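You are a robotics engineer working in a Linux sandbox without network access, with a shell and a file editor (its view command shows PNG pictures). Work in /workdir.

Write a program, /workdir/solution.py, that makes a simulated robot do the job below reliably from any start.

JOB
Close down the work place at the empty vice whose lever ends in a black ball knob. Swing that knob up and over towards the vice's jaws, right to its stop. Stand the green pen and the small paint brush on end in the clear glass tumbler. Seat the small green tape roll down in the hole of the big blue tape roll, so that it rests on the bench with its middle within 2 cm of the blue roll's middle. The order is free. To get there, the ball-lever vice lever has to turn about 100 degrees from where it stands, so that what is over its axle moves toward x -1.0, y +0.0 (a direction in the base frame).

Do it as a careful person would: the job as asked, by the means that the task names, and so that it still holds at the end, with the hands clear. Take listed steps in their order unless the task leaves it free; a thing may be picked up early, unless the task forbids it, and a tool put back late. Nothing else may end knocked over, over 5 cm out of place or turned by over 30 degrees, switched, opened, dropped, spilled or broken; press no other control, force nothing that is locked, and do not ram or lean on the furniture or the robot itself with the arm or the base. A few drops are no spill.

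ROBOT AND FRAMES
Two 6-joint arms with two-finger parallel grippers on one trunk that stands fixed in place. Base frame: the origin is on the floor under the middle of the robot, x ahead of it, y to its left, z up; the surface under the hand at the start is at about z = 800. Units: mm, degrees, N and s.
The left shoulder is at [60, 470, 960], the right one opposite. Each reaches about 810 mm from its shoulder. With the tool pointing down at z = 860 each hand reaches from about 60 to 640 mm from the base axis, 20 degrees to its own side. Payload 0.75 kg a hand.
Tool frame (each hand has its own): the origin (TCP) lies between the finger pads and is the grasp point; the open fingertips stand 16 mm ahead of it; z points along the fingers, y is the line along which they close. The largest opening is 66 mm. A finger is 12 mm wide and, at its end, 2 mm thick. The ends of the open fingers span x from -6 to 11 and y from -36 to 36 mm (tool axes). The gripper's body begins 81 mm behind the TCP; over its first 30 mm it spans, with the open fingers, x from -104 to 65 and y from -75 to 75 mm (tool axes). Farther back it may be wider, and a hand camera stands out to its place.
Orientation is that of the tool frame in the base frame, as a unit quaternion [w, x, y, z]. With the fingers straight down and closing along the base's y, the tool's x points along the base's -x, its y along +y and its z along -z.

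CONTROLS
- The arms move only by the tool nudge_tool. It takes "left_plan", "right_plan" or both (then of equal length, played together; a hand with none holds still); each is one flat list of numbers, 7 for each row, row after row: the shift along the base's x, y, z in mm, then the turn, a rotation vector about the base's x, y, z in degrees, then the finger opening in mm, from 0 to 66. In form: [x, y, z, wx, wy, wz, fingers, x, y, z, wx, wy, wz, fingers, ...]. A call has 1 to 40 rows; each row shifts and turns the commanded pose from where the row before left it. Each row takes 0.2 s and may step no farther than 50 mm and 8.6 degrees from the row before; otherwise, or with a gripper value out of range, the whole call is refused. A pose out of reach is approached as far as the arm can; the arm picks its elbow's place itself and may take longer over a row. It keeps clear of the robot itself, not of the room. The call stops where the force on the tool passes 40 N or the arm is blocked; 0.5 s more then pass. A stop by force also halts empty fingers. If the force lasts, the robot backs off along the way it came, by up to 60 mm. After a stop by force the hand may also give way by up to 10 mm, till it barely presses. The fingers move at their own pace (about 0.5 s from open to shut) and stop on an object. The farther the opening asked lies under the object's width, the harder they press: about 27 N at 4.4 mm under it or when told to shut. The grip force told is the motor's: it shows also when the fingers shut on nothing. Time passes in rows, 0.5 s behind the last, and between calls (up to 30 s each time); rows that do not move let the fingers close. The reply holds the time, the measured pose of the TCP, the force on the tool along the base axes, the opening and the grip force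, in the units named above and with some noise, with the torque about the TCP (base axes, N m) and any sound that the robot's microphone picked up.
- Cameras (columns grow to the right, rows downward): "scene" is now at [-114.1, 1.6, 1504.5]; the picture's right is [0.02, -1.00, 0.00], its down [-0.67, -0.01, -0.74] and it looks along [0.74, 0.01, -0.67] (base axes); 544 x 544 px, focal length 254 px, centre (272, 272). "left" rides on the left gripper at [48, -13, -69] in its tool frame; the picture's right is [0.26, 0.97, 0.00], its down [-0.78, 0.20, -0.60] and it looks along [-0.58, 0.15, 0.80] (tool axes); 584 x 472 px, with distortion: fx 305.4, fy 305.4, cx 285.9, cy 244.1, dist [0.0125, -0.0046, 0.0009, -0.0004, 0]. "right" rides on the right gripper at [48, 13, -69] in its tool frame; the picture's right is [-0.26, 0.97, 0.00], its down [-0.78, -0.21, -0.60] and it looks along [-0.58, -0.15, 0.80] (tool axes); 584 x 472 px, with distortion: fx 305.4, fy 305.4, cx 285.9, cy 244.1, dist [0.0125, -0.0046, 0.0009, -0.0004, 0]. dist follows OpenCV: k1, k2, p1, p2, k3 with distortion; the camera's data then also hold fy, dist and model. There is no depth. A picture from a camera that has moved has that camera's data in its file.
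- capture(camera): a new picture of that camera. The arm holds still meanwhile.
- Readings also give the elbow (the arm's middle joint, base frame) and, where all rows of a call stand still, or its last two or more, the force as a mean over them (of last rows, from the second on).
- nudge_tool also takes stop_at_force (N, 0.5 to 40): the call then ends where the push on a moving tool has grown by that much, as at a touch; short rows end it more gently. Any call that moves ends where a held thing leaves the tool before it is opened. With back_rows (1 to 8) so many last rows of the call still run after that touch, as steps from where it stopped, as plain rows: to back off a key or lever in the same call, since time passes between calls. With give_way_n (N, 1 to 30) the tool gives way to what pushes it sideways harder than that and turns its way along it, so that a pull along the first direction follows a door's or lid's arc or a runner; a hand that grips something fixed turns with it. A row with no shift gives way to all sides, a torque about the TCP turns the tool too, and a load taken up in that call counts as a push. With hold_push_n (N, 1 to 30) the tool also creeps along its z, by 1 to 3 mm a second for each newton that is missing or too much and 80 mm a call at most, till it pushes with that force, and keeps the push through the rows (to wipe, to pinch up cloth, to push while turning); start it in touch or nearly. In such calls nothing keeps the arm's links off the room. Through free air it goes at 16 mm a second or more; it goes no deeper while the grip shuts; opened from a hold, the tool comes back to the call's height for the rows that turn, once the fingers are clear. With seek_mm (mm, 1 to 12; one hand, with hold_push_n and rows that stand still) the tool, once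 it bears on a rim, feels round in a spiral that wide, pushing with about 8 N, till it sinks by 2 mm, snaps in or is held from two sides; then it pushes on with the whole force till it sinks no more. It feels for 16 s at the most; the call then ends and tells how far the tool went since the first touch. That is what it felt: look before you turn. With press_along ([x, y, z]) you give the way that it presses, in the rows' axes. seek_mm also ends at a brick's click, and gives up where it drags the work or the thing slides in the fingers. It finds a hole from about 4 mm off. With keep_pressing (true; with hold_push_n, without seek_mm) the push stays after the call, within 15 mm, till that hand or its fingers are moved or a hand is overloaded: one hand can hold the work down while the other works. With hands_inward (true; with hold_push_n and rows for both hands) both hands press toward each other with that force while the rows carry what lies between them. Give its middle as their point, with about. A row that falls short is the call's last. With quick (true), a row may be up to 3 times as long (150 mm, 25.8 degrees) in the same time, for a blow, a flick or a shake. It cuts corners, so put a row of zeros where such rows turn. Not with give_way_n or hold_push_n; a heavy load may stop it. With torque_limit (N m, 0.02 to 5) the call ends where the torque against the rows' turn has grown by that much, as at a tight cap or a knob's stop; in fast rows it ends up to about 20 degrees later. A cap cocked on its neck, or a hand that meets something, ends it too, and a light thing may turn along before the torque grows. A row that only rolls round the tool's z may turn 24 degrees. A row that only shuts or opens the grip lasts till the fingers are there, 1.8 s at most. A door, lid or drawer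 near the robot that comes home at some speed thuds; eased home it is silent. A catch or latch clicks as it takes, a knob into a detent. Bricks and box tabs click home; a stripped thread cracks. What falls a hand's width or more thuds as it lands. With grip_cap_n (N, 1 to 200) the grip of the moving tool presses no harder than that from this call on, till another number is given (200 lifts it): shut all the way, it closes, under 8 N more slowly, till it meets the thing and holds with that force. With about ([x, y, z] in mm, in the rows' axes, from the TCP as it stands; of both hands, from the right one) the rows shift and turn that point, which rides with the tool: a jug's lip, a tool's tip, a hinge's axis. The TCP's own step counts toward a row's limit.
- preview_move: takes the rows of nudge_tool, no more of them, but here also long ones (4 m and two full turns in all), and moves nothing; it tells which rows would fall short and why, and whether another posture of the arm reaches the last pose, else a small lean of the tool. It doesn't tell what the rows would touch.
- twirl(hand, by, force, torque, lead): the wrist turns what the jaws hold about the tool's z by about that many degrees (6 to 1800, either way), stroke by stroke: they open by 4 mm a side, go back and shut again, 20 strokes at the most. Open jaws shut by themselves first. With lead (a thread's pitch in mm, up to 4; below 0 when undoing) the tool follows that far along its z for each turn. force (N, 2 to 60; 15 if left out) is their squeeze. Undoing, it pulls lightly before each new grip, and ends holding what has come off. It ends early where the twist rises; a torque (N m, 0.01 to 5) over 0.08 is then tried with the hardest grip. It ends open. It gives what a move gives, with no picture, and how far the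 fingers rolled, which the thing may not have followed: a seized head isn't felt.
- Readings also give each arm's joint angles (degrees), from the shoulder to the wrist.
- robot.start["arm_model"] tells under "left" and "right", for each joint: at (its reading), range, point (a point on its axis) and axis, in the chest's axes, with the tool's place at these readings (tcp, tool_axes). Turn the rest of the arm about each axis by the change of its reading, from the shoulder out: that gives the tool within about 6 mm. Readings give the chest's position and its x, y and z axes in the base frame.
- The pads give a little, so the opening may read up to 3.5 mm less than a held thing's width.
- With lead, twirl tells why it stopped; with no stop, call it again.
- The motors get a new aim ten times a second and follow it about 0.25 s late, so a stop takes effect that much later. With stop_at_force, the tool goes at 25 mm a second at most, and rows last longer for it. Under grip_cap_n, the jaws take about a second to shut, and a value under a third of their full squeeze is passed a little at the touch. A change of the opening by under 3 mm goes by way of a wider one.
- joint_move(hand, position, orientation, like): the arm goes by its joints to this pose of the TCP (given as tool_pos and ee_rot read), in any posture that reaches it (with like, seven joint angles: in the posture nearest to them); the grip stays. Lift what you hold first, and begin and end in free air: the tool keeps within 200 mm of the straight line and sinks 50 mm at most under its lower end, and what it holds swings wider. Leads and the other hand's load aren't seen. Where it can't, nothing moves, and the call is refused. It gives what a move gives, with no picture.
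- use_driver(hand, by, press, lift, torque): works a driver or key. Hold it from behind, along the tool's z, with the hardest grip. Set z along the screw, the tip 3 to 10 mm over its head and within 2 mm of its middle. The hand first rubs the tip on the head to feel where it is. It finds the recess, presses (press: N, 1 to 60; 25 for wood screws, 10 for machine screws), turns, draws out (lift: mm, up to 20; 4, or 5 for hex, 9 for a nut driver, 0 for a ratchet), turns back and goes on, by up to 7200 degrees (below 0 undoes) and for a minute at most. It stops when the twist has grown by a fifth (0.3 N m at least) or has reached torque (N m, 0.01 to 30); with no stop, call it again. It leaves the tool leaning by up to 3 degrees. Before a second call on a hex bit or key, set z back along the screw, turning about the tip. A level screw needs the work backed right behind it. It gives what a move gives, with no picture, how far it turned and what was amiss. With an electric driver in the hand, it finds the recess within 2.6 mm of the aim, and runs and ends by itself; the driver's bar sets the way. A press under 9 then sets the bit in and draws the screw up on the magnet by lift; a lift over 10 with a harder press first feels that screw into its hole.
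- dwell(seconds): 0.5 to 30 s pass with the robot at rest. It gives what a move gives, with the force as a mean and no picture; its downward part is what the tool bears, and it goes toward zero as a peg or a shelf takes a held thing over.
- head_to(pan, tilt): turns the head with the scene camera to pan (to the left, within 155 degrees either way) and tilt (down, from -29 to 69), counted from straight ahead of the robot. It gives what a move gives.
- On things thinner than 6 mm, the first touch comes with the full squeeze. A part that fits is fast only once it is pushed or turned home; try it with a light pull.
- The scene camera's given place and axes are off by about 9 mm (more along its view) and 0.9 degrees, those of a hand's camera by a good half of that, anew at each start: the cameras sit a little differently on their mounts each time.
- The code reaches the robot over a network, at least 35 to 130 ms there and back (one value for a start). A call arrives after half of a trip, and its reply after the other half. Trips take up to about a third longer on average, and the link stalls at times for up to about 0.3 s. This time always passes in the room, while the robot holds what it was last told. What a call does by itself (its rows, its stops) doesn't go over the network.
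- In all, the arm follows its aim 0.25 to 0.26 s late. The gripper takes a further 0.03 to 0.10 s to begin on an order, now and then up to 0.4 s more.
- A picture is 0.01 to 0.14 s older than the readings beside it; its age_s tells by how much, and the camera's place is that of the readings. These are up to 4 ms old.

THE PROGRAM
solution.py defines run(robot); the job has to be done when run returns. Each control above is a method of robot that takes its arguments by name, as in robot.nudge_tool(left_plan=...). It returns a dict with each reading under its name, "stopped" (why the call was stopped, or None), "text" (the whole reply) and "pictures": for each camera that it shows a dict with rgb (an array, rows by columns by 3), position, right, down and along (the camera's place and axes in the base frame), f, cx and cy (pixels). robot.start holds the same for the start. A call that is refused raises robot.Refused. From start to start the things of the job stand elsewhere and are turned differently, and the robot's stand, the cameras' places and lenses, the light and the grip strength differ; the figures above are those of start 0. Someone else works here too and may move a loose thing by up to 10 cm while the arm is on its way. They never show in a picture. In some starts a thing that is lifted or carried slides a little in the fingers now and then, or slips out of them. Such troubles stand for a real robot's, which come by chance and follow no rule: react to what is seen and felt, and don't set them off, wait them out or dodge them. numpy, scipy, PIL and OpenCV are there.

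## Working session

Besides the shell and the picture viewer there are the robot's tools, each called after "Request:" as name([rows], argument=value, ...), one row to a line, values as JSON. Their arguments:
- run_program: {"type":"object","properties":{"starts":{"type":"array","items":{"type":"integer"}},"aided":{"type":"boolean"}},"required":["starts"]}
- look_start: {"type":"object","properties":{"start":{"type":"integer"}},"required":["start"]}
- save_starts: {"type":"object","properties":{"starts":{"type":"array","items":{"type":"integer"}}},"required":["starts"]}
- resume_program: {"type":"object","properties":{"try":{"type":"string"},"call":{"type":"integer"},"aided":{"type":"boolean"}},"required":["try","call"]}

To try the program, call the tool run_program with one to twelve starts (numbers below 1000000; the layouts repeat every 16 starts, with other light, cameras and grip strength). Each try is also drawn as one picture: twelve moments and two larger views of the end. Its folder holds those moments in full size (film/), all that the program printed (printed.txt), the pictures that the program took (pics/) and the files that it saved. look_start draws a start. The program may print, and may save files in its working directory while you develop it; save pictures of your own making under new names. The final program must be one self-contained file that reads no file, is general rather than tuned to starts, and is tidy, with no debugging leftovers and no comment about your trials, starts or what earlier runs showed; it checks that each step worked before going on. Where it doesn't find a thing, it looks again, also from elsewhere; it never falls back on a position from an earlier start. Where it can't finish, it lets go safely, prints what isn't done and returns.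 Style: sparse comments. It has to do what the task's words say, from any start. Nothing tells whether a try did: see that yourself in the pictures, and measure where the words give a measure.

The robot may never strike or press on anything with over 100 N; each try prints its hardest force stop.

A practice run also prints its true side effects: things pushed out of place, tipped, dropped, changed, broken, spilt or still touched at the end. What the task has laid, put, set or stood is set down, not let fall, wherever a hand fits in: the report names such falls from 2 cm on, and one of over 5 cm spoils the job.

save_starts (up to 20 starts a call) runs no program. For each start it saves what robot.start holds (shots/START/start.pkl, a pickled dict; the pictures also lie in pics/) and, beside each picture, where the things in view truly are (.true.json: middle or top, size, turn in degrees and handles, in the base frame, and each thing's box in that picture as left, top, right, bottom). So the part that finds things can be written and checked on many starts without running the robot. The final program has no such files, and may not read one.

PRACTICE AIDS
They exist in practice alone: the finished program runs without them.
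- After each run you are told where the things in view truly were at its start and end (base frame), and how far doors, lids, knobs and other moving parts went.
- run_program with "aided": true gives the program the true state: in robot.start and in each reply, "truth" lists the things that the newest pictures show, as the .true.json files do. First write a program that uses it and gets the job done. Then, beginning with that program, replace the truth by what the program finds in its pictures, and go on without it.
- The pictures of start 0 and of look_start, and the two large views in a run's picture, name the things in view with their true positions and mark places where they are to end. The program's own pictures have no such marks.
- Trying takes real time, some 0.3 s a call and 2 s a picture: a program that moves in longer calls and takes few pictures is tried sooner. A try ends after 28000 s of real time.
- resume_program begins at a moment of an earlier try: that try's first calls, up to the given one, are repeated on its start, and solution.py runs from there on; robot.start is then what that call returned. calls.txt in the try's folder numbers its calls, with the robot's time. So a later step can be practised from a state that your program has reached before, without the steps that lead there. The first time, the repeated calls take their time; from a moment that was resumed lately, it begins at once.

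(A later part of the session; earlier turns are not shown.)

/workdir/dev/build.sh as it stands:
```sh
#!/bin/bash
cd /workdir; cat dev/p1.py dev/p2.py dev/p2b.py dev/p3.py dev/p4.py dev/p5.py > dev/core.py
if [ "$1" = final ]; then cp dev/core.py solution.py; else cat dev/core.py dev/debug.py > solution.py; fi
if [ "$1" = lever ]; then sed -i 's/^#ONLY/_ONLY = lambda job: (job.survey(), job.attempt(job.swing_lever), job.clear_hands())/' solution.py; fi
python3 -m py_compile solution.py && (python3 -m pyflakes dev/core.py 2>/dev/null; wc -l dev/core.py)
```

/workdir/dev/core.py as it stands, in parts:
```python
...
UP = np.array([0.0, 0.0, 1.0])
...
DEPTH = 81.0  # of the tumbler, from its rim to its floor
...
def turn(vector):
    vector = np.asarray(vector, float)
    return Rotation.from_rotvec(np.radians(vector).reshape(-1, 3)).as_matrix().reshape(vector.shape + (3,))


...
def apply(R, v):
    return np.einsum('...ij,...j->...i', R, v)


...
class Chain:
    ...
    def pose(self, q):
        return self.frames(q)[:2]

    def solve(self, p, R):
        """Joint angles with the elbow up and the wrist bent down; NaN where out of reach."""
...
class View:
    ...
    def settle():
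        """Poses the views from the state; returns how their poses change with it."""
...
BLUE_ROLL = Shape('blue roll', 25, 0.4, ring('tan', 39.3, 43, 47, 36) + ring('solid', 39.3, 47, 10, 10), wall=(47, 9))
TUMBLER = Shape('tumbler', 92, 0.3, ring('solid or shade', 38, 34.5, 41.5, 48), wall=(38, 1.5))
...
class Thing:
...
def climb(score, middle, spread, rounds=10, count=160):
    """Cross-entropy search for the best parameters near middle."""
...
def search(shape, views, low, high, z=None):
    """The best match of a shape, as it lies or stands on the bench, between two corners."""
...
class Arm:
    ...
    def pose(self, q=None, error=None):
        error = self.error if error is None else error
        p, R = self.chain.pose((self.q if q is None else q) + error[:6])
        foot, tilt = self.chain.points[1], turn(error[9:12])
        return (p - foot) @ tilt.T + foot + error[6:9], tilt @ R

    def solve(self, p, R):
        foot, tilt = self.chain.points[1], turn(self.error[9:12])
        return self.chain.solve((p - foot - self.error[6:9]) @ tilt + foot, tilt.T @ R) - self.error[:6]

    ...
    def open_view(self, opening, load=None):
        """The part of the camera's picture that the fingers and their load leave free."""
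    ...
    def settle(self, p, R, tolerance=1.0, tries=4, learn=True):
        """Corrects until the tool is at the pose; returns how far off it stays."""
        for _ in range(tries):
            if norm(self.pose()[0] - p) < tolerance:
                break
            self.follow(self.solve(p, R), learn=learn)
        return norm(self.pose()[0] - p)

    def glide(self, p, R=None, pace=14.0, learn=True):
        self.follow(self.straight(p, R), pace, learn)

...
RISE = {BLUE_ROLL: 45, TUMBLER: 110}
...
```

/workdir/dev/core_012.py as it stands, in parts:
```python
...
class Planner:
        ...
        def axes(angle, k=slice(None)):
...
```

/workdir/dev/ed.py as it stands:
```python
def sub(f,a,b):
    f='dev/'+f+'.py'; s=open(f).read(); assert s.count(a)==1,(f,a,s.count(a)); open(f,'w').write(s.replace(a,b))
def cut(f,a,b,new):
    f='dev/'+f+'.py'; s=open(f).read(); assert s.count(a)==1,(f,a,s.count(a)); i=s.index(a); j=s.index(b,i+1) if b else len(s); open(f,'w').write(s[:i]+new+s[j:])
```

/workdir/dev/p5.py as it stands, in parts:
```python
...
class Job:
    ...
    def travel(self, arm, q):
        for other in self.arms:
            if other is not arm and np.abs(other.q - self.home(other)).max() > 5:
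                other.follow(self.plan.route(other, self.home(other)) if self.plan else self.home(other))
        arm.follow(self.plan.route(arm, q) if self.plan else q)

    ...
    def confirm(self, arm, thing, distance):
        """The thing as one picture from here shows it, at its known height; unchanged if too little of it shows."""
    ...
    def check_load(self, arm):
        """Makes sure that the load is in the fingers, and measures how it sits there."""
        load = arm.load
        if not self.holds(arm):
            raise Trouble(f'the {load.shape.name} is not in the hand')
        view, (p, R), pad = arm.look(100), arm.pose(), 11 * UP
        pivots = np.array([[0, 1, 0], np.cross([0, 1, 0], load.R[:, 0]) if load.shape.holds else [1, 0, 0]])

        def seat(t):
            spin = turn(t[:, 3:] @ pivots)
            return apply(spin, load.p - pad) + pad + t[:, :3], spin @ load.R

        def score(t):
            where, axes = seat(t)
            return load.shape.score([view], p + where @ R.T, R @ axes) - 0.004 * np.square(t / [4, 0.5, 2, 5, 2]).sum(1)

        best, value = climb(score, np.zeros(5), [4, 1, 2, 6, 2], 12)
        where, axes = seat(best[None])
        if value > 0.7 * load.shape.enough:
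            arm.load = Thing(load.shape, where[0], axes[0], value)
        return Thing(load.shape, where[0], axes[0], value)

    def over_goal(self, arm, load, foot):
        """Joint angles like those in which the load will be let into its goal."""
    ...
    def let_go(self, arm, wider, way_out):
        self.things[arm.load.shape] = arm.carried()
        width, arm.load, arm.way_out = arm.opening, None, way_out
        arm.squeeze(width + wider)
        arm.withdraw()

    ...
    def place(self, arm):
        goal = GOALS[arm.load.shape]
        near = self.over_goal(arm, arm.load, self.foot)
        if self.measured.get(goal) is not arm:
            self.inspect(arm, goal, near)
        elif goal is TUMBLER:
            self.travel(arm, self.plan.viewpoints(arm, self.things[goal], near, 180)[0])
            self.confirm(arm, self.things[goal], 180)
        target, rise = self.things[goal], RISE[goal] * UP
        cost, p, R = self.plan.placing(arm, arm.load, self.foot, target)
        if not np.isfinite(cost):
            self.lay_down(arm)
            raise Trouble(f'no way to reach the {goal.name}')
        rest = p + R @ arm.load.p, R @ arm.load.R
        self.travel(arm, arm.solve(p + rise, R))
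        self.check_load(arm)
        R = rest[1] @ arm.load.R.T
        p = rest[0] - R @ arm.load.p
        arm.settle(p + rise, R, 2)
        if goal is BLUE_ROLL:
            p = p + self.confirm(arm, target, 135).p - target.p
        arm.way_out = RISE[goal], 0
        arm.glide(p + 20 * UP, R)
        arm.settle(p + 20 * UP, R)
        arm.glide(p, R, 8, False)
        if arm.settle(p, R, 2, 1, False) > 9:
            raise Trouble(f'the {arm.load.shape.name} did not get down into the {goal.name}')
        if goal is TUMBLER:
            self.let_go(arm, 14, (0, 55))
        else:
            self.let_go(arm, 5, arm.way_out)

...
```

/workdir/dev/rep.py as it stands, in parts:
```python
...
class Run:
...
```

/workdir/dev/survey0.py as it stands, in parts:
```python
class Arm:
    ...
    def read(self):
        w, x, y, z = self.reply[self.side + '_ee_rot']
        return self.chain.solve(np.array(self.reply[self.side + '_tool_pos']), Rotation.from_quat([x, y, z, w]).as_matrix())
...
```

Request:
run_program(starts=[2,7], aided=true)

```text
start 2: the program ran to its end; ended at 576 s after 327 calls; force stops 0; side effects: none; picture: runs/023_start2/film.png
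truly, at the start (base frame, mm): ball-lever vice lever middle [620.0, -87.0, 924.0], turned to 100.0 degrees (shut 0.0, open 100.0); green pen middle [403.0, -250.0, 804.0], turned 102.0 degrees; tumbler middle [241.0, -240.0, 846.0], turned 91.0 degrees; paint brush middle [414.0, -374.0, 806.0], turned 171.0 degrees; insulating tape middle [261.0, 201.0, 809.0], turned 39.0 degrees; bare core middle [512.0, 536.0, 908.0], turned -167.0 degrees; ball-lever vice jaw middle [432.0, -87.0, 879.0], slid to -12.0 (shut -14.0, open 2.0); bare core middle [524.0, 439.0, 908.0], turned -104.0 degrees; wound stator middle [514.0, 300.0, 935.0], turned 179.0 degrees; wound stator middle [471.0, 300.0, 898.0], turned -88.0 degrees; bare core middle [512.0, 537.0, 877.0], turned -110.0 degrees; bare core middle [522.0, 437.0, 877.0], turned -170.0 degrees; wound stator middle [558.0, 300.0, 972.0], turned -92.0 degrees; wound stator middle [427.0, 299.0, 861.0], turned -91.0 degrees; slot tamper middle [388.0, 519.0, 802.0], turned -90.0 degrees; bare core middle [602.0, 520.0, 939.0], turned -115.0 degrees
truly, at the end (base frame, mm): ball-lever vice lever middle [526.0, -87.0, 925.0], turned to -6.0 degrees (shut 0.0, open 100.0); green pen middle [218.0, -220.0, 880.0], turned -36.0 degrees; tumbler middle [241.0, -240.0, 846.0], turned 91.0 degrees; paint brush middle [270.0, -239.0, 886.0], turned -178.0 degrees; insulating tape middle [267.0, -9.0, 809.0], turned -125.0 degrees; bare core middle [512.0, 536.0, 908.0], turned -167.0 degrees; bare core middle [524.0, 439.0, 908.0], turned -104.0 degrees; slot tamper middle [388.0, 519.0, 802.0], turned -90.0 degrees; wound stator middle [471.0, 300.0, 898.0], turned -88.0 degrees; bare core middle [512.0, 537.0, 877.0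], turned -110.0 degrees; wound stator middle [514.0, 300.0, 935.0], turned 179.0 degrees; wound stator middle [427.0, 299.0, 861.0], turned -91.0 degrees; bare core middle [522.0, 437.0, 877.0], turned -170.0 degrees; wound stator middle [558.0, 300.0, 972.0], turned -92.0 degrees; insulation slip middle [411.0, 386.0, 800.0], turned -155.0 degrees; wound stator middle [383.0, 299.0, 824.0], turned -90.0 degrees
truly, parts that move: ball-lever vice lever turns from 0 (shut) to 100 (open) degrees: 100 at the start, -6 to 100 on the way, -6 at the end; ball-lever vice jaw slides from -14 (shut) to 2 (open) mm: -12 at the start, -12 to 0.7 on the way, 0.7 at the end; red-grip vice lever turns from 0 (shut) to 100 (open) degrees: -0.8 at the start, -0.8 to -0.8 on the way, -0.8 at the end; spray trigger turns from 0 (shut) to 20 (open) degrees: -0 at the start, -0 to -0 on the way, -0 at the end; red-grip vice jaw slides from -14 (shut) to 2 (open) mm: 0.1 at the start, 0.1 to 0.1 on the way, 0.1 at the end
the green roll has moved
the green roll had to be laid elsewhere for a better hold
the brush had to be laid elsewhere for a better hold
the pen had to be laid elsewhere for a better hold
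The work place is closed down.

start 7: the program ran to its end; ended at 687 s after 394 calls; force stops 0; side effects: none; picture: runs/023_start7/film.png
truly, at the start (base frame, mm): ball-lever vice lever middle [620.0, 113.0, 924.0], turned to 100.0 degrees (shut 0.0, open 100.0); green pen middle [371.0, -144.0, 804.0], turned -15.0 degrees; tumbler middle [419.0, -40.0, 846.0], turned -33.0 degrees; paint brush middle [285.0, -234.0, 806.0], turned 23.0 degrees; insulating tape middle [257.0, 450.0, 809.0], turned -171.0 degrees; slotted stator middle [391.0, -610.0, 908.0], turned -117.0 degrees; ball-lever vice jaw middle [433.0, 113.0, 879.0], slid to -12.0 (shut -14.0, open 2.0); masking tape middle [329.0, 255.0, 812.0], turned -180.0 degrees; slotted stator middle [395.0, -610.0, 836.0], turned -170.0 degrees; insulation slip middle [394.0, 165.0, 800.0], turned 170.0 degrees; wound stator middle [478.0, 408.0, 898.0], turned -179.0 degrees; wound stator middle [522.0, 409.0, 935.0], turned 91.0 degrees; wound stator middle [434.0, 409.0, 861.0], turned 179.0 degrees; wound stator middle [566.0, 408.0, 972.0], turned -90.0 degrees; wound stator middle [390.0, 408.0, 824.0], turned -89.0 degrees; wound stator middle [522.0, 409.0, 861.0], turned 178.0 degrees
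truly, at the end (base frame, mm): ball-lever vice lever middle [526.0, 113.0, 925.0], turned to -6.0 degrees (shut 0.0, open 100.0); green pen middle [430.0, -15.0, 872.0], turned 175.0 degrees; tumbler middle [417.0, -37.0, 846.0], turned -27.0 degrees; paint brush middle [436.0, -37.0, 876.0], turned -179.0 degrees; insulating tape middle [329.0, 256.0, 809.0], turned -173.0 degrees; slotted stator middle [391.0, -610.0, 908.0], turned -117.0 degrees; wound stator middle [471.0, 500.0, 898.0], turned -88.0 degrees; wound stator middle [514.0, 500.0, 935.0], turned 179.0 degrees; wound stator middle [427.0, 499.0, 861.0], turned -91.0 degrees; wound stator middle [478.0, 408.0, 898.0], turned -179.0 degrees; wound stator middle [434.0, 409.0, 861.0], turned 179.0 degrees; wound stator middle [522.0, 409.0, 935.0], turned 91.0 degrees; wound stator middle [558.0, 500.0, 972.0], turned -92.0 degrees; wound stator middle [383.0, 500.0, 824.0], turned -90.0 degrees; wound stator middle [390.0, 408.0, 824.0], turned -89.0 degrees; wound stator middle [566.0, 408.0, 972.0], turned -90.0 degrees
truly, parts that move: ball-lever vice lever turns from 0 (shut) to 100 (open) degrees: 100 at the start, -6 to 100 on the way, -6 at the end; ball-lever vice jaw slides from -14 (shut) to 2 (open) mm: -12 at the start, -12 to 0.7 on the way, 0.7 at the end; spray trigger turns from 0 (shut) to 20 (open) degrees: -0 at the start, -0 to -0 on the way, -0 at the end
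the green roll had to be laid elsewhere for a better hold
the brush had to be laid elsewhere for a better hold
the pen had to be laid elsewhere for a better hold
the pen is not in the tumbler
the pen had to be laid elsewhere for a better hold
The work place is closed down.
```

```bash
cd /workdir && dev/build.sh; grep -n "RAISED\|pick (\|place (\|lay_down\|is_put" runs/023_start7/dbg.txt | cut -c1-130
```

```text
1389 dev/core.py
30: 67 pick (green roll) -> left
43: 71 lay_down (left) -> None
49: 77 is_put (green roll) -> .
71: 96 pick (green roll) -> left
105:108 place (left) -> None
111:114 is_put (green roll) -> .
133:132 pick (brush) -> right
146:136 lay_down (right) -> None
152:142 is_put (brush) -> .
174:162 pick (brush) -> right
194:170 place (right) -> None
200:176 is_put (brush) -> .
220:192 pick (pen) -> right
233:196 lay_down (right) -> None
239:202 is_put (pen) -> .
266:226 pick (pen) -> right
308:240 place (right) -> None
314:246 is_put (pen) -> .
320:252 is_put (pen) -> .
350:285 pick (pen) -> right
363:289 lay_down (right) -> None
369:295 is_put (pen) -> .
394:317 pick (pen) -> right
418:326 place (right) -> None
424:332 is_put (pen) -> .
473:378 is_put (green roll) -> .
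480:385 is_put (brush) -> .
486:391 is_put (pen) -> .
```

```bash
cd /workdir && sed -n 192,200p runs/023_start7/dbg.txt | cut -c1-150; echo ...; sed -n 240,330p runs/023_start7/dbg.txt | grep -v "move r" | cut -c1-150; sed -n 278,308p runs/023_start7/dbg.txt | grep "move r" | cut -c1-150
```

```text
170   move r [396. -41. 957.] err [0.5 0.7 1. ] dq [ -1  -1  -2   3  -2 -10] F [ 8 14 -5] o 29.7 t 290.1
170 let_go (right 14 (0 55)) -> None
170 place (right) -> None
171   move r [ 402.  -43. 1006.] err [ 1.2 -1.2 -1.7] dq [-1  2  0 -3  1  2] F [-14 -20  -7] o 65.5 t 293.0
173   move r [ 411.  -61. 1007.] err [-0.  -1.8 -1. ] dq [-2  0  1  3  3 -3] F [16 18  4] o 65.5 t 296.1
175   move r [ 421.  -49. 1002.] err [ 0.2 -0.3 -1.3] dq [ 0  0  3  0 -3 -3] F [-19 -16  -8] o 65.5 t 301.7
176 search  -> <tumbler [419.8 -42.4 895.9] ax[100   0   0] s0.81>
176 search_tumbler  -> <brush [452.2 -39.5 905. ] ax[-61  -6 -79] s0.80>
176 is_put (brush) -> .
...
208 search  -> <pen [ 366.5 -142.9  806.7] ax[ 96 -27   0] s0.96>
208 picking  -> (right [ 314.  -128.4  816.7] # 73.00)
214 search  -> <pen [ 366.6 -142.8  806.7] ax[ 96 -27   0] s0.95>
214 picking  -> (right [ 314.1 -128.2  816.7] # 73.00)
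217 confirm  -> <pen [ 366.2 -142.4  806.7] ax[ 96 -27   0] s0.87>
224   TRUE green pen [372.0, -143.0, 804.0] 1 -15.0 [800.0, 808.0] None
224   squeeze (0,) o 7.6 gf 23.8 shift [ 0.  -0.4  0.2]
225   TRUE green pen [371.0, -144.0, 844.0] 1 -15.0 [839.0, 848.0] None
225   HAND pen true [50. -0. 26.] pitch 27 len 56 model pitch 25 len 55
226   TRUE green pen [371.0, -144.0, 844.0] 1 -15.0 [840.0, 848.0] None
226 check_load  -> <pen [39.4  0.1 34. ] ax[89  0 45] s0.76>
226 pick (pen) -> right
227   TRUE green pen [359.0, -41.0, 957.0] 39 -180.0 [911.0, 1003.0] None
227   HAND pen true [50.  1. 27.] pitch 28 len 57 model pitch 30 len 51
228 confirm  -> <tumbler [421.  -41.4 893.3] ax[100   0   0] s0.82>
229   TRUE green pen [417.0, -16.0, 983.0] 74 -177.0 [917.0, 1050.0] None
229   HAND pen true [52.  0. 26.] pitch 27 len 58 model pitch 30 len 51
230 check_load  -> <pen [39.3 -0.7 37.2] ax[85 -2 52] s0.75>
231   TRUE green pen [416.0, -14.0, 989.0] 71 177.0 [924.0, 1055.0] None
231   HAND pen true [51.  1. 27.] pitch 28 len 58 model pitch 33 len 52
232   TRUE green pen [398.0, -10.0, 909.0] 54 174.0 [855.0, 962.0] None
232   TRUE tumbler [416.0, -37.0, 846.0] 0 -26.0 [800.0, 892.0] None
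232   TRUE paint brush [436.0, -36.0, 876.0] 55 -178.0 [810.0, 943.0] None
232   HAND pen true [55.  1.  7.] pitch 8 len 56 model pitch 33 len 52
233   TRUE green pen [398.0, -10.0, 908.0] 54 175.0 [855.0, 962.0] None
233   HAND pen true [56.  1.  8.] pitch 8 len 56 model pitch 33 len 52
234   TRUE green pen [399.0, -10.0, 911.0] 54 175.0 [858.0, 965.0] None
234   HAND pen true [56.  1.  8.] pitch 9 len 56 model pitch 33 len 52
235   TRUE green pen [397.0, -11.0, 909.0] 54 175.0 [855.0, 962.0] None
235   HAND pen true [56.  1.  7.] pitch 7 len 56 model pitch 33 len 52
236   TRUE green pen [398.0, -11.0, 909.0] 54 175.0 [855.0, 962.0] None
236   TRUE tumbler [417.0, -37.0, 846.0] 0 -27.0 [800.0, 892.0] None
236   TRUE paint brush [436.0, -37.0, 876.0] 55 -179.0 [810.0, 943.0] None
236   HAND pen true [55.  1.  7.] pitch 8 len 56 model pitch 33 len 52
237   TRUE green pen [391.0, -11.0, 900.0] 46 175.0 [855.0, 944.0] None
237   HAND pen true [55.  1. -3.] pitch -4 len 55 model pitch 33 len 52
238   TRUE green pen [391.0, -11.0, 899.0] 46 175.0 [856.0, 943.0] None
238   HAND pen true [55.  1. -3.] pitch -4 len 55 model pitch 33 len 52
238 carried  -> <pen [423.8 -16.5 889.9] ax[-21  -1 -98] s1.00>
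239   TRUE green pen [361.0, 36.0, 804.0] 120 -175.0 [798.0, 810.0] None
239   squeeze (20.7,) o 20.7 gf 0.1 shift [ 0.5 -0.7 -0.3]
240 let_go (right 14 (0 55)) -> None
240 place (right) -> None
246 search  -> <tumbler [417.6 -39.9 895.1] ax[100   0   0] s0.77>
246 search_tumbler  -> <pen [410.1 -25.5 872.1] ax[ 29 -54 -79] s0.06>
246 is_put (pen) -> .
252 search  -> <tumbler [418.  -40.1 893.3] ax[100   0   0] s0.81>
252 search_tumbler  -> <pen [428.  -17.6 880.5] ax[  7 -44 -90] s0.06>
252 is_put (pen) -> .
258 search  -> <pen [413.3  38.1 799.6] ax[-100   -6    0] s0.42>
264 search  -> <pen [367.6  33.4 810.4] ax[-100   -8    0] s0.82>
232   move r [423. -15. 962.] err [-0.6  1.2  0.1] dq [ 1 -2  3 -2 -5  7] F [0 3 7] o 6.7 t 393.9
233   move r [424. -15. 961.] err [-0.3  1.2 -0.3] dq [ 0  2 -4  4  1 -4] F [-10 -19  -1] o 6.7 t 395.4
234   move r [424. -15. 965.] err [0.1 1.3 3. ] dq [ 0 -1 -5  3  1 -4] F [10 19 -3] o 6.7 t 396.8
235   move r [423. -15. 961.] err [-0.8  0.5 -0.3] dq [ 1 -1  1  0 -1  2] F [1 3 6] o 6.7 t 398.1
236   move r [423. -15. 962.] err [-0.5  0.6 -0.2] dq [ 1  0  1 -1 -2  3] F [-3 -5  3] o 6.7 t 399.5
237   move r [424. -16. 945.] err [-0.3  0.1  3.4] dq [ 1 -5  4 -4 -3  3] F [0 4 7] o 6.7 t 401.3
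238   move r [424. -15. 944.] err [-0.1  0.5  2.2] dq [ 1 -2  1 -3 -1 -1] F [ -9 -15   2] o 6.7 t 402.7
240   move r [385. -13. 984.] err [ 0.2 -1.   2.5] dq [ 0 -5  5 -3 -3  0] F [ 2  1 -8] o 20.7 t 406.4
```

```bash
cd /workdir; for f in runs/01[234]_*/dbg.txt runs/023_*/dbg.txt; do python3 - $f <<'EOF'
import sys,re
L=open(sys.argv[1]).read().split('\n'); seq=[]; name=None
def flush():
    global seq
    if len(seq)>2: print(sys.argv[1][5:-8].replace('start',''),name,' '.join(seq))
    seq=[]
for l in L:
    m=re.search(r'HAND (pen|brush) true \[(.*?)\] pitch (-?\d+) len (\d+) model pitch (-?\d+) len (\d+)',l)
    if m:
        name=m[1]; s='%s/%s(%+d)'%(m[3],m[5],int(m[6])-int(m[4]))
        if not seq or seq[-1]!=s: seq.append(s)
    elif 'check_load  ->' in l and name: seq.append('|')
    elif 'let_go' in l or 'RAISED' in l or 'pick (green' in l: flush(); name=None
EOF
done | cut -c1-170
```

```text
013_0 brush 35/34(-3) | 45/28(-89)
013_0 brush 38/36(-3) | 71/34(-138)
013_0 pen 37/37(-3) | 37/33(-3) | 37/32(-3) 38/32(-3) 37/32(-3)
013_1 brush 18/16(-4) | 18/16(-3)
013_1 brush 18/16(-3) 18/16(-4) 19/16(-3) 18/16(-2) 17/16(-2) 18/16(-3) 18/16(-4) 18/16(-3) 18/16(-4) | 17/7(-6) 17/7(-5) 16/7(-6) 15/7(-6)
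013_1 pen 7/8(-4) | 7/7(-8) 8/7(-8) | 7/4(-7) 6/4(-7) 5/4(-7)
013_1 pen 6/4(-7) 5/4(-6) 6/4(-7) | 6/4(-8) 5/4(-8)
013_1 pen 6/4(-7) 5/4(-8) 6/4(-7) | 5/3(-8) 5/3(-7) 5/3(-8) 5/3(-7) 5/3(-8) 3/3(-8)
013_1 pen 5/3(-7) 4/3(-8) 5/3(-7) 4/3(-8) | 4/2(-8) 5/2(-8) 5/2(-7) 3/2(-8) 3/2(-7)
013_1 pen 4/2(-7) 3/2(-7) 4/2(-8) | 3/2(-7) 3/2(-8) 3/2(-7) 3/2(-8) 2/2(-8) 3/2(-9)
013_1 pen 2/2(-7) 2/2(-6) 3/2(-8) 5/2(-8)
013_2 brush 26/24(-2) | 25/23(-4)
013_2 brush 25/23(-3) 25/23(-4) 26/23(-4) 25/23(-4) | 25/20(-5) 23/20(-5) 22/20(-5)
013_2 pen 37/36(-2) | 39/34(-3) 39/34(-4) | 39/34(-5) 38/34(-5) 37/34(-4)
013_4 brush 36/33(-3) | 36/32(-3) 37/32(-5) | 37/32(-4) 37/32(-5) 36/32(-4) 35/32(-4)
013_4 pen 12/6(-1) | 10/6(-2) 9/6(-6) | 9/3(-7) 8/3(-7)
013_4 pen 7/3(-7) 9/3(-8) 8/3(-8) 7/3(-8) 8/3(-8) 9/3(-8) 9/3(-7) 8/3(-8) 9/3(-8) 8/3(-8) 9/3(-8)
013_4 pen 10/3(-4) 10/3(-6) 9/3(-6) 11/3(-8) | 11/7(-6) 10/7(-7) 10/7(-6) 7/7(-6)
013_4 pen 10/7(-6) 9/7(-6) 7/7(-7) 9/7(-7) 8/7(-7) 7/7(-7) 8/7(-6) 7/7(-7) 8/7(-7) 8/7(-6) 8/7(-7) 7/7(-7) 8/7(-6) 8/7(-7) 7/7(-6) 8/7(-7) 7/7(-7)
013_4 pen 9/7(-6) 8/7(-7) 9/7(-6) 7/7(-8) 7/7(-6) | 7/5(-6) 8/5(-6) 8/5(-7) 7/5(-7) 6/5(-6) 6/5(-7)
013_4 pen 6/5(-7) 7/5(-3) 7/5(-5) 13/5(-5)
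013_6 brush 34/35(-6) | 34/34(-7) 37/34(-7) | 38/35(-7) 37/35(-7) 36/35(-7) 35/35(-7)
013_6 pen 11/8(-4) | 11/6(-1) 11/6(-2) | 12/7(+0) 12/7(-1) 12/7(+0) 12/7(-1)
013_6 pen 12/7(-1) 13/7(+0) 12/7(-2) 13/7(-1) | 13/7(-1) 12/7(-1)
013_7 brush 35/36(-4) | 33/36(-5) 34/36(-5) | 33/36(-5) 34/36(-5) 33/36(-5) 33/36(-6) 33/36(-5) 33/36(-6) 33/36(-5)
013_7 pen 39/37(-2) | 40/36(-2) 39/36(-2) | 39/38(-2) 39/38(-3) 39/38(-2) 39/38(-3) 39/38(-2) 39/38(-3)
014_0 brush 26/23(-3) | 29/19(-2) 28/19(-4) | 28/16(-4) 28/16(-3) 28/16(-4) 28/16(-3)
014_0 pen 28/25(-2) | 28/23(+3) 29/23(+1) | 29/26(+3) 29/26(+4) 28/26(+4)
014_1 brush 17/12(-7) | 16/8(-4) 11/8(-4) | 12/12(-6) 13/12(-6) 13/12(-5) 12/12(-6) 13/12(-5) 14/12(-6)
014_1 pen 7/6(-5) | 7/7(-11) 6/7(-10) | 5/3(-11) 6/3(-11) 6/3(-10) 5/3(-10) 6/3(-10) 5/3(-11) 5/3(-10)
014_10 brush 23/23(-3) | 64/20(-73)
014_10 brush 26/23(-3) | 33/23(-3) 35/23(-2) | 34/24(-3) 34/24(-4) 33/24(-3)
014_10 pen 17/16(-3) | 18/14(-4) 95/14(-216)
014_10 pen 8/5(-2) | 8/5(-3) 9/5(-5) | 9/-0(-6) 8/-0(-6) 8/-0(-5)
014_11 brush 6/1(-3) | 4/2(-6) 2/2(-6) | 3/-8(-1)
014_11 pen 27/27(+0) | 26/24(-1) | 26/22(+1) 27/22(+2)
014_4 brush 27/20(-3) | 26/21(-1) 28/21(-4) | 29/21(-3) 28/21(-3) 29/21(-3) 29/21(-2) 28/21(-2) 29/21(-3) 29/21(-2) 30/21(-2)
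014_4 pen 9/5(-1) | 8/3(+2) 10/3(+0) | 9/-2(+1) 8/-2(+1) 9/-2(+1) 8/-2(+1) 9/-2(+1)
014_9 brush 26/22(-3) | 27/20(-2) 27/20(-4) | 28/16(-5) 27/16(-5) 28/16(-5) 26/16(-6)
014_9 pen 26/23(-3) | 26/28(-7) 28/28(-9) | 28/27(-9) 29/27(-10) 29/27(-9) 28/27(-9)
023_2 brush 7/-1(-3) | 6/-5(-3)
023_2 brush 17/13(-2) | 18/12(-2) 19/12(-4) | 21/11(-4) 21/11(-3) 20/11(-3) 21/11(-3) 19/11(-3) 21/11(-3)
023_2 pen 15/3(-1) | 17/7(+0) 19/7(+0)
023_2 pen 26/24(-1) | 27/22(-4) 25/22(-3) | 25/15(-6) 23/15(-6) 24/15(-6)
023_7 brush 9/-5(-2) | 9/-4(-2) 8/-4(-2)
023_7 brush 29/25(-2) | 27/23(-3) 25/23(-5) | 25/20(-4) 24/20(-5)
023_7 pen 44/32(-2) | 45/37(-1)
023_7 pen 27/25(-1) | 28/30(-6) 27/30(-7) | 28/33(-6) 8/33(-4) 9/33(-4) 7/33(-4) 8/33(-4) -4/33(-3)
023_7 pen 62/42(-2) | 64/57(-2) 67/57(-3)
023_7 pen 27/24(-3) | 27/24(-3) 26/24(-4) | 26/23(-3)
```

```bash
cd /workdir && cat > dev/t14.py <<'EOF'
from rep import *
from core import *
NAMES={'pen':'green pen','brush':'paint brush'}
def fit(view,arm,load,prior,spread=6):
    (p,R),pad=arm.pose(view.q),11*UP
    pivots=np.array([[0,1,0],np.cross([0,1,0],load.R[:,0])])
    def seat(t):
        spin=turn(t[:,3:]@pivots); return apply(spin,load.p-pad)+pad+t[:,:3],spin@load.R
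    def score(t):
        w,a=seat(t); return load.shape.score([view],p+w@R.T,R@a)-0.004*np.square(t/[4,.5,2,1e9,2]).sum(1)-prior(t[:,3])
    best,value=climb(score,np.zeros(5),[4,1,2,spread,2],12); w,a=seat(best[None])
    return best,value,np.degrees(np.arcsin(abs((R@a[0])[2,0])))
for run in sys.argv[1:]:
    r=Run(run); first=None
    for call,v in r.info.items():
        if v['args']==(100,) and v['load'][0] in NAMES:
            view=r.view(call); arm=r.arms[v['side']]; view.free=arm.open_view(v['opening']); load=view.load
            p,R=arm.pose(view.q); el=np.degrees(np.arcsin(abs((R@load.R)[2,0])))
            if p[2]<900: first=load; continue
            load=first; el=np.degrees(np.arcsin(abs((R@load.R)[2,0])))
            tr=v['truth'][NAMES[v['load'][0]]][1]; tr=min(tr,180-tr)
            heavy=lambda t:0.12*(1-np.exp(-np.abs(t)/4))
            b,val,e=fit(view,arm,load,heavy,8)
            s='%s %3d %-5s true %d nominal %.0f | heavy %.0f s%.2f t%s'%(run[:3]+run[9:],call,load.shape.name,tr,el,e,val,b[:3].round())
            for off in (-25,25):
                Q=turn([0,off,0]); l2=Thing(load.shape,Q@(load.p-11*UP)+11*UP,Q@load.R); b,val,e=fit(view,arm,l2,heavy,8)
                s+=' | %+d: left %.0f s%.2f'%(off,off+b[3],val)
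            print(s)
EOF
export OMP_NUM_THREADS=1; python3 dev/t14.py 014_start0 014_start1 014_start4 014_start9 014_start10 014_start11 023_start2 023_start7
```

```text
0140 114 brush true 80 nominal 80 | heavy 80 s0.64 t[ 1.  0. -2.] | -25: left 6 s0.52 | +25: left 7 s0.52
0140 146 pen   true 78 nominal 78 | heavy 78 s0.78 t[4. 0. 0.] | -25: left -25 s0.71 | +25: left 25 s0.73
0141 118 brush true 77 nominal 77 | heavy 78 s0.41 t[-0. -1.  3.] | -25: left -25 s0.26 | +25: left 25 s0.37
0141 151 pen   true 78 nominal 77 | heavy 77 s0.76 t[-4. -0. -2.] | -25: left 5 s0.64 | +25: left 25 s0.75
0144 141 brush true 76 nominal 76 | heavy 76 s0.71 t[ 1.  0. -1.] | -25: left -1 s0.60 | +25: left -1 s0.60
0144 177 pen   true 79 nominal 79 | heavy 79 s0.63 t[ 3. -0. -2.] | -25: left -25 s0.56 | +25: left 25 s0.65
0149 141 brush true 79 nominal 79 | heavy 79 s0.65 t[-0. -0. -1.] | -25: left 6 s0.53 | +25: left 13 s0.53
0149 173 pen   true 83 nominal 76 | heavy 76 s0.77 t[ 1.  0. -0.] | -25: left -25 s0.75 | +25: left 25 s0.75
01410 197 brush true 82 nominal 77 | heavy 77 s0.48 t[-1.  0. -0.] | -25: left -25 s0.40 | +25: left 12 s0.36
01410 275 pen   true 88 nominal 77 | heavy 77 s0.55 t[ 4.  0. -1.] | -25: left -25 s0.47 | +25: left 25 s0.52
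01411 112 brush true 76 nominal 76 | heavy 76 s0.40 t[ 4. -0. -3.] | -25: left -25 s0.23 | +25: left 25 s0.38
01411 144 pen   true 79 nominal 79 | heavy 79 s0.74 t[ 5.  0. -1.] | -25: left -25 s0.69 | +25: left 25 s0.72
0232 188 brush true 77 nominal 77 | heavy 77 s0.73 t[ 0. -0. -1.] | -25: left 3 s0.62 | +25: left 3 s0.62
0232 250 pen   true 80 nominal 79 | heavy 79 s0.65 t[ 1.  0. -1.] | -25: left 14 s0.55 | +25: left 25 s0.65
0237 166 brush true 76 nominal 76 | heavy 76 s0.71 t[ 0. -0. -1.] | -25: left 4 s0.60 | +25: left 5 s0.52
0237 230 pen   true 74 nominal 74 | heavy 74 s0.73 t[ 2. -0.  0.] | -25: left -25 s0.73 | +25: left 25 s0.71
0237 321 pen   true 82 nominal 78 | heavy 78 s0.74 t[ 1. -0. -0.] | -25: left -25 s0.73 | +25: left 25 s0.67
```

```bash
cd /workdir && cat > dev/e32.py <<'EOF'
from ed import *
sub('p5',"""            return load.shape.score([view], p + where @ R.T, R @ axes) - 0.004 * np.square(t / [4, 0.5, 2, 5, 2]).sum(1)

        best, value = climb(score, np.zeros(5), [4, 1, 2, 6, 2], 12)""","""            unlikely = 0.004 * np.square(t / [4, 0.5, 2, np.inf, 2]).sum(1) + 0.12 * (1 - np.exp(-np.abs(t[:, 3]) / 4))
            return load.shape.score([view], p + where @ R.T, R @ axes) - unlikely

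        best, value = climb(score, np.zeros(5), [4, 1, 2, 8, 2], 12)""")
sub('p5',"""        return Thing(load.shape, where[0], axes[0], value)

    def over_goal""","""        return arm.load

    def over_goal""")
cut('p5',"        rest = p + R @ arm.load.p, R @ arm.load.R\n","        arm.glide(p + 20 * UP, R)\n","""        rest = Thing(arm.load.shape, p + R @ arm.load.p, R @ arm.load.R)
        # A long thing's foot enters near the middle of the mouth and moves aside below the rim.
        inward = (target.p - rest.p - self.foot * rest.R[:, 0]) * [0.6, 0.6, 0] if goal is TUMBLER else 0
        self.travel(arm, arm.solve(p + inward + rise, R))
        load = self.check_load(arm)
        R = rest.R @ load.R.T
        p = rest.p - R @ load.p
        arm.settle(p + inward + rise, R, 2)
        if goal is BLUE_ROLL:
            p = p + self.confirm(arm, target, 135).p - target.p
        arm.way_out = RISE[goal], 0
        if goal is TUMBLER:
            arm.glide(p + inward + (DEPTH - 18) * UP, R)
            arm.glide(p + (DEPTH - 28) * UP, R, 8)
""")
sub('p5',"""        if goal is TUMBLER:
            self.let_go(arm, 14, (0, 55))
        else:
            self.let_go(arm, 5, arm.way_out)
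""","""        if goal is TUMBLER:
            self.let_go(arm, 14, (0, 55))
        else:
            self.let_go(arm, 5, arm.way_out)
""")
EOF
python3 dev/e32.py && dev/build.sh && sed -n '/def place(self/,/def is_put/p' dev/p5.py
```

```text
1395 dev/core.py
    def place(self, arm):
        goal = GOALS[arm.load.shape]
        near = self.over_goal(arm, arm.load, self.foot)
        if self.measured.get(goal) is not arm:
            self.inspect(arm, goal, near)
        elif goal is TUMBLER:
            self.travel(arm, self.plan.viewpoints(arm, self.things[goal], near, 180)[0])
            self.confirm(arm, self.things[goal], 180)
        target, rise = self.things[goal], RISE[goal] * UP
        cost, p, R = self.plan.placing(arm, arm.load, self.foot, target)
        if not np.isfinite(cost):
            self.lay_down(arm)
            raise Trouble(f'no way to reach the {goal.name}')
        rest = Thing(arm.load.shape, p + R @ arm.load.p, R @ arm.load.R)
        # A long thing's foot enters near the middle of the mouth and moves aside below the rim.
        inward = (target.p - rest.p - self.foot * rest.R[:, 0]) * [0.6, 0.6, 0] if goal is TUMBLER else 0
        self.travel(arm, arm.solve(p + inward + rise, R))
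        load = self.check_load(arm)
        R = rest.R @ load.R.T
        p = rest.p - R @ load.p
        arm.settle(p + inward + rise, R, 2)
        if goal is BLUE_ROLL:
            p = p + self.confirm(arm, target, 135).p - target.p
        arm.way_out = RISE[goal], 0
        if goal is TUMBLER:
            arm.glide(p + inward + (DEPTH - 18) * UP, R)
            arm.glide(p + (DEPTH - 28) * UP, R, 8)
        arm.glide(p + 20 * UP, R)
        arm.settle(p + 20 * UP, R)
        arm.glide(p, R, 8, False)
        if arm.settle(p, R, 2, 1, False) > 9:
            raise Trouble(f'the {arm.load.shape.name} did not get down into the {goal.name}')
        if goal is TUMBLER:
            self.let_go(arm, 14, (0, 55))
        else:
            self.let_go(arm, 5, arm.way_out)

    def is_put(self, shape):
```

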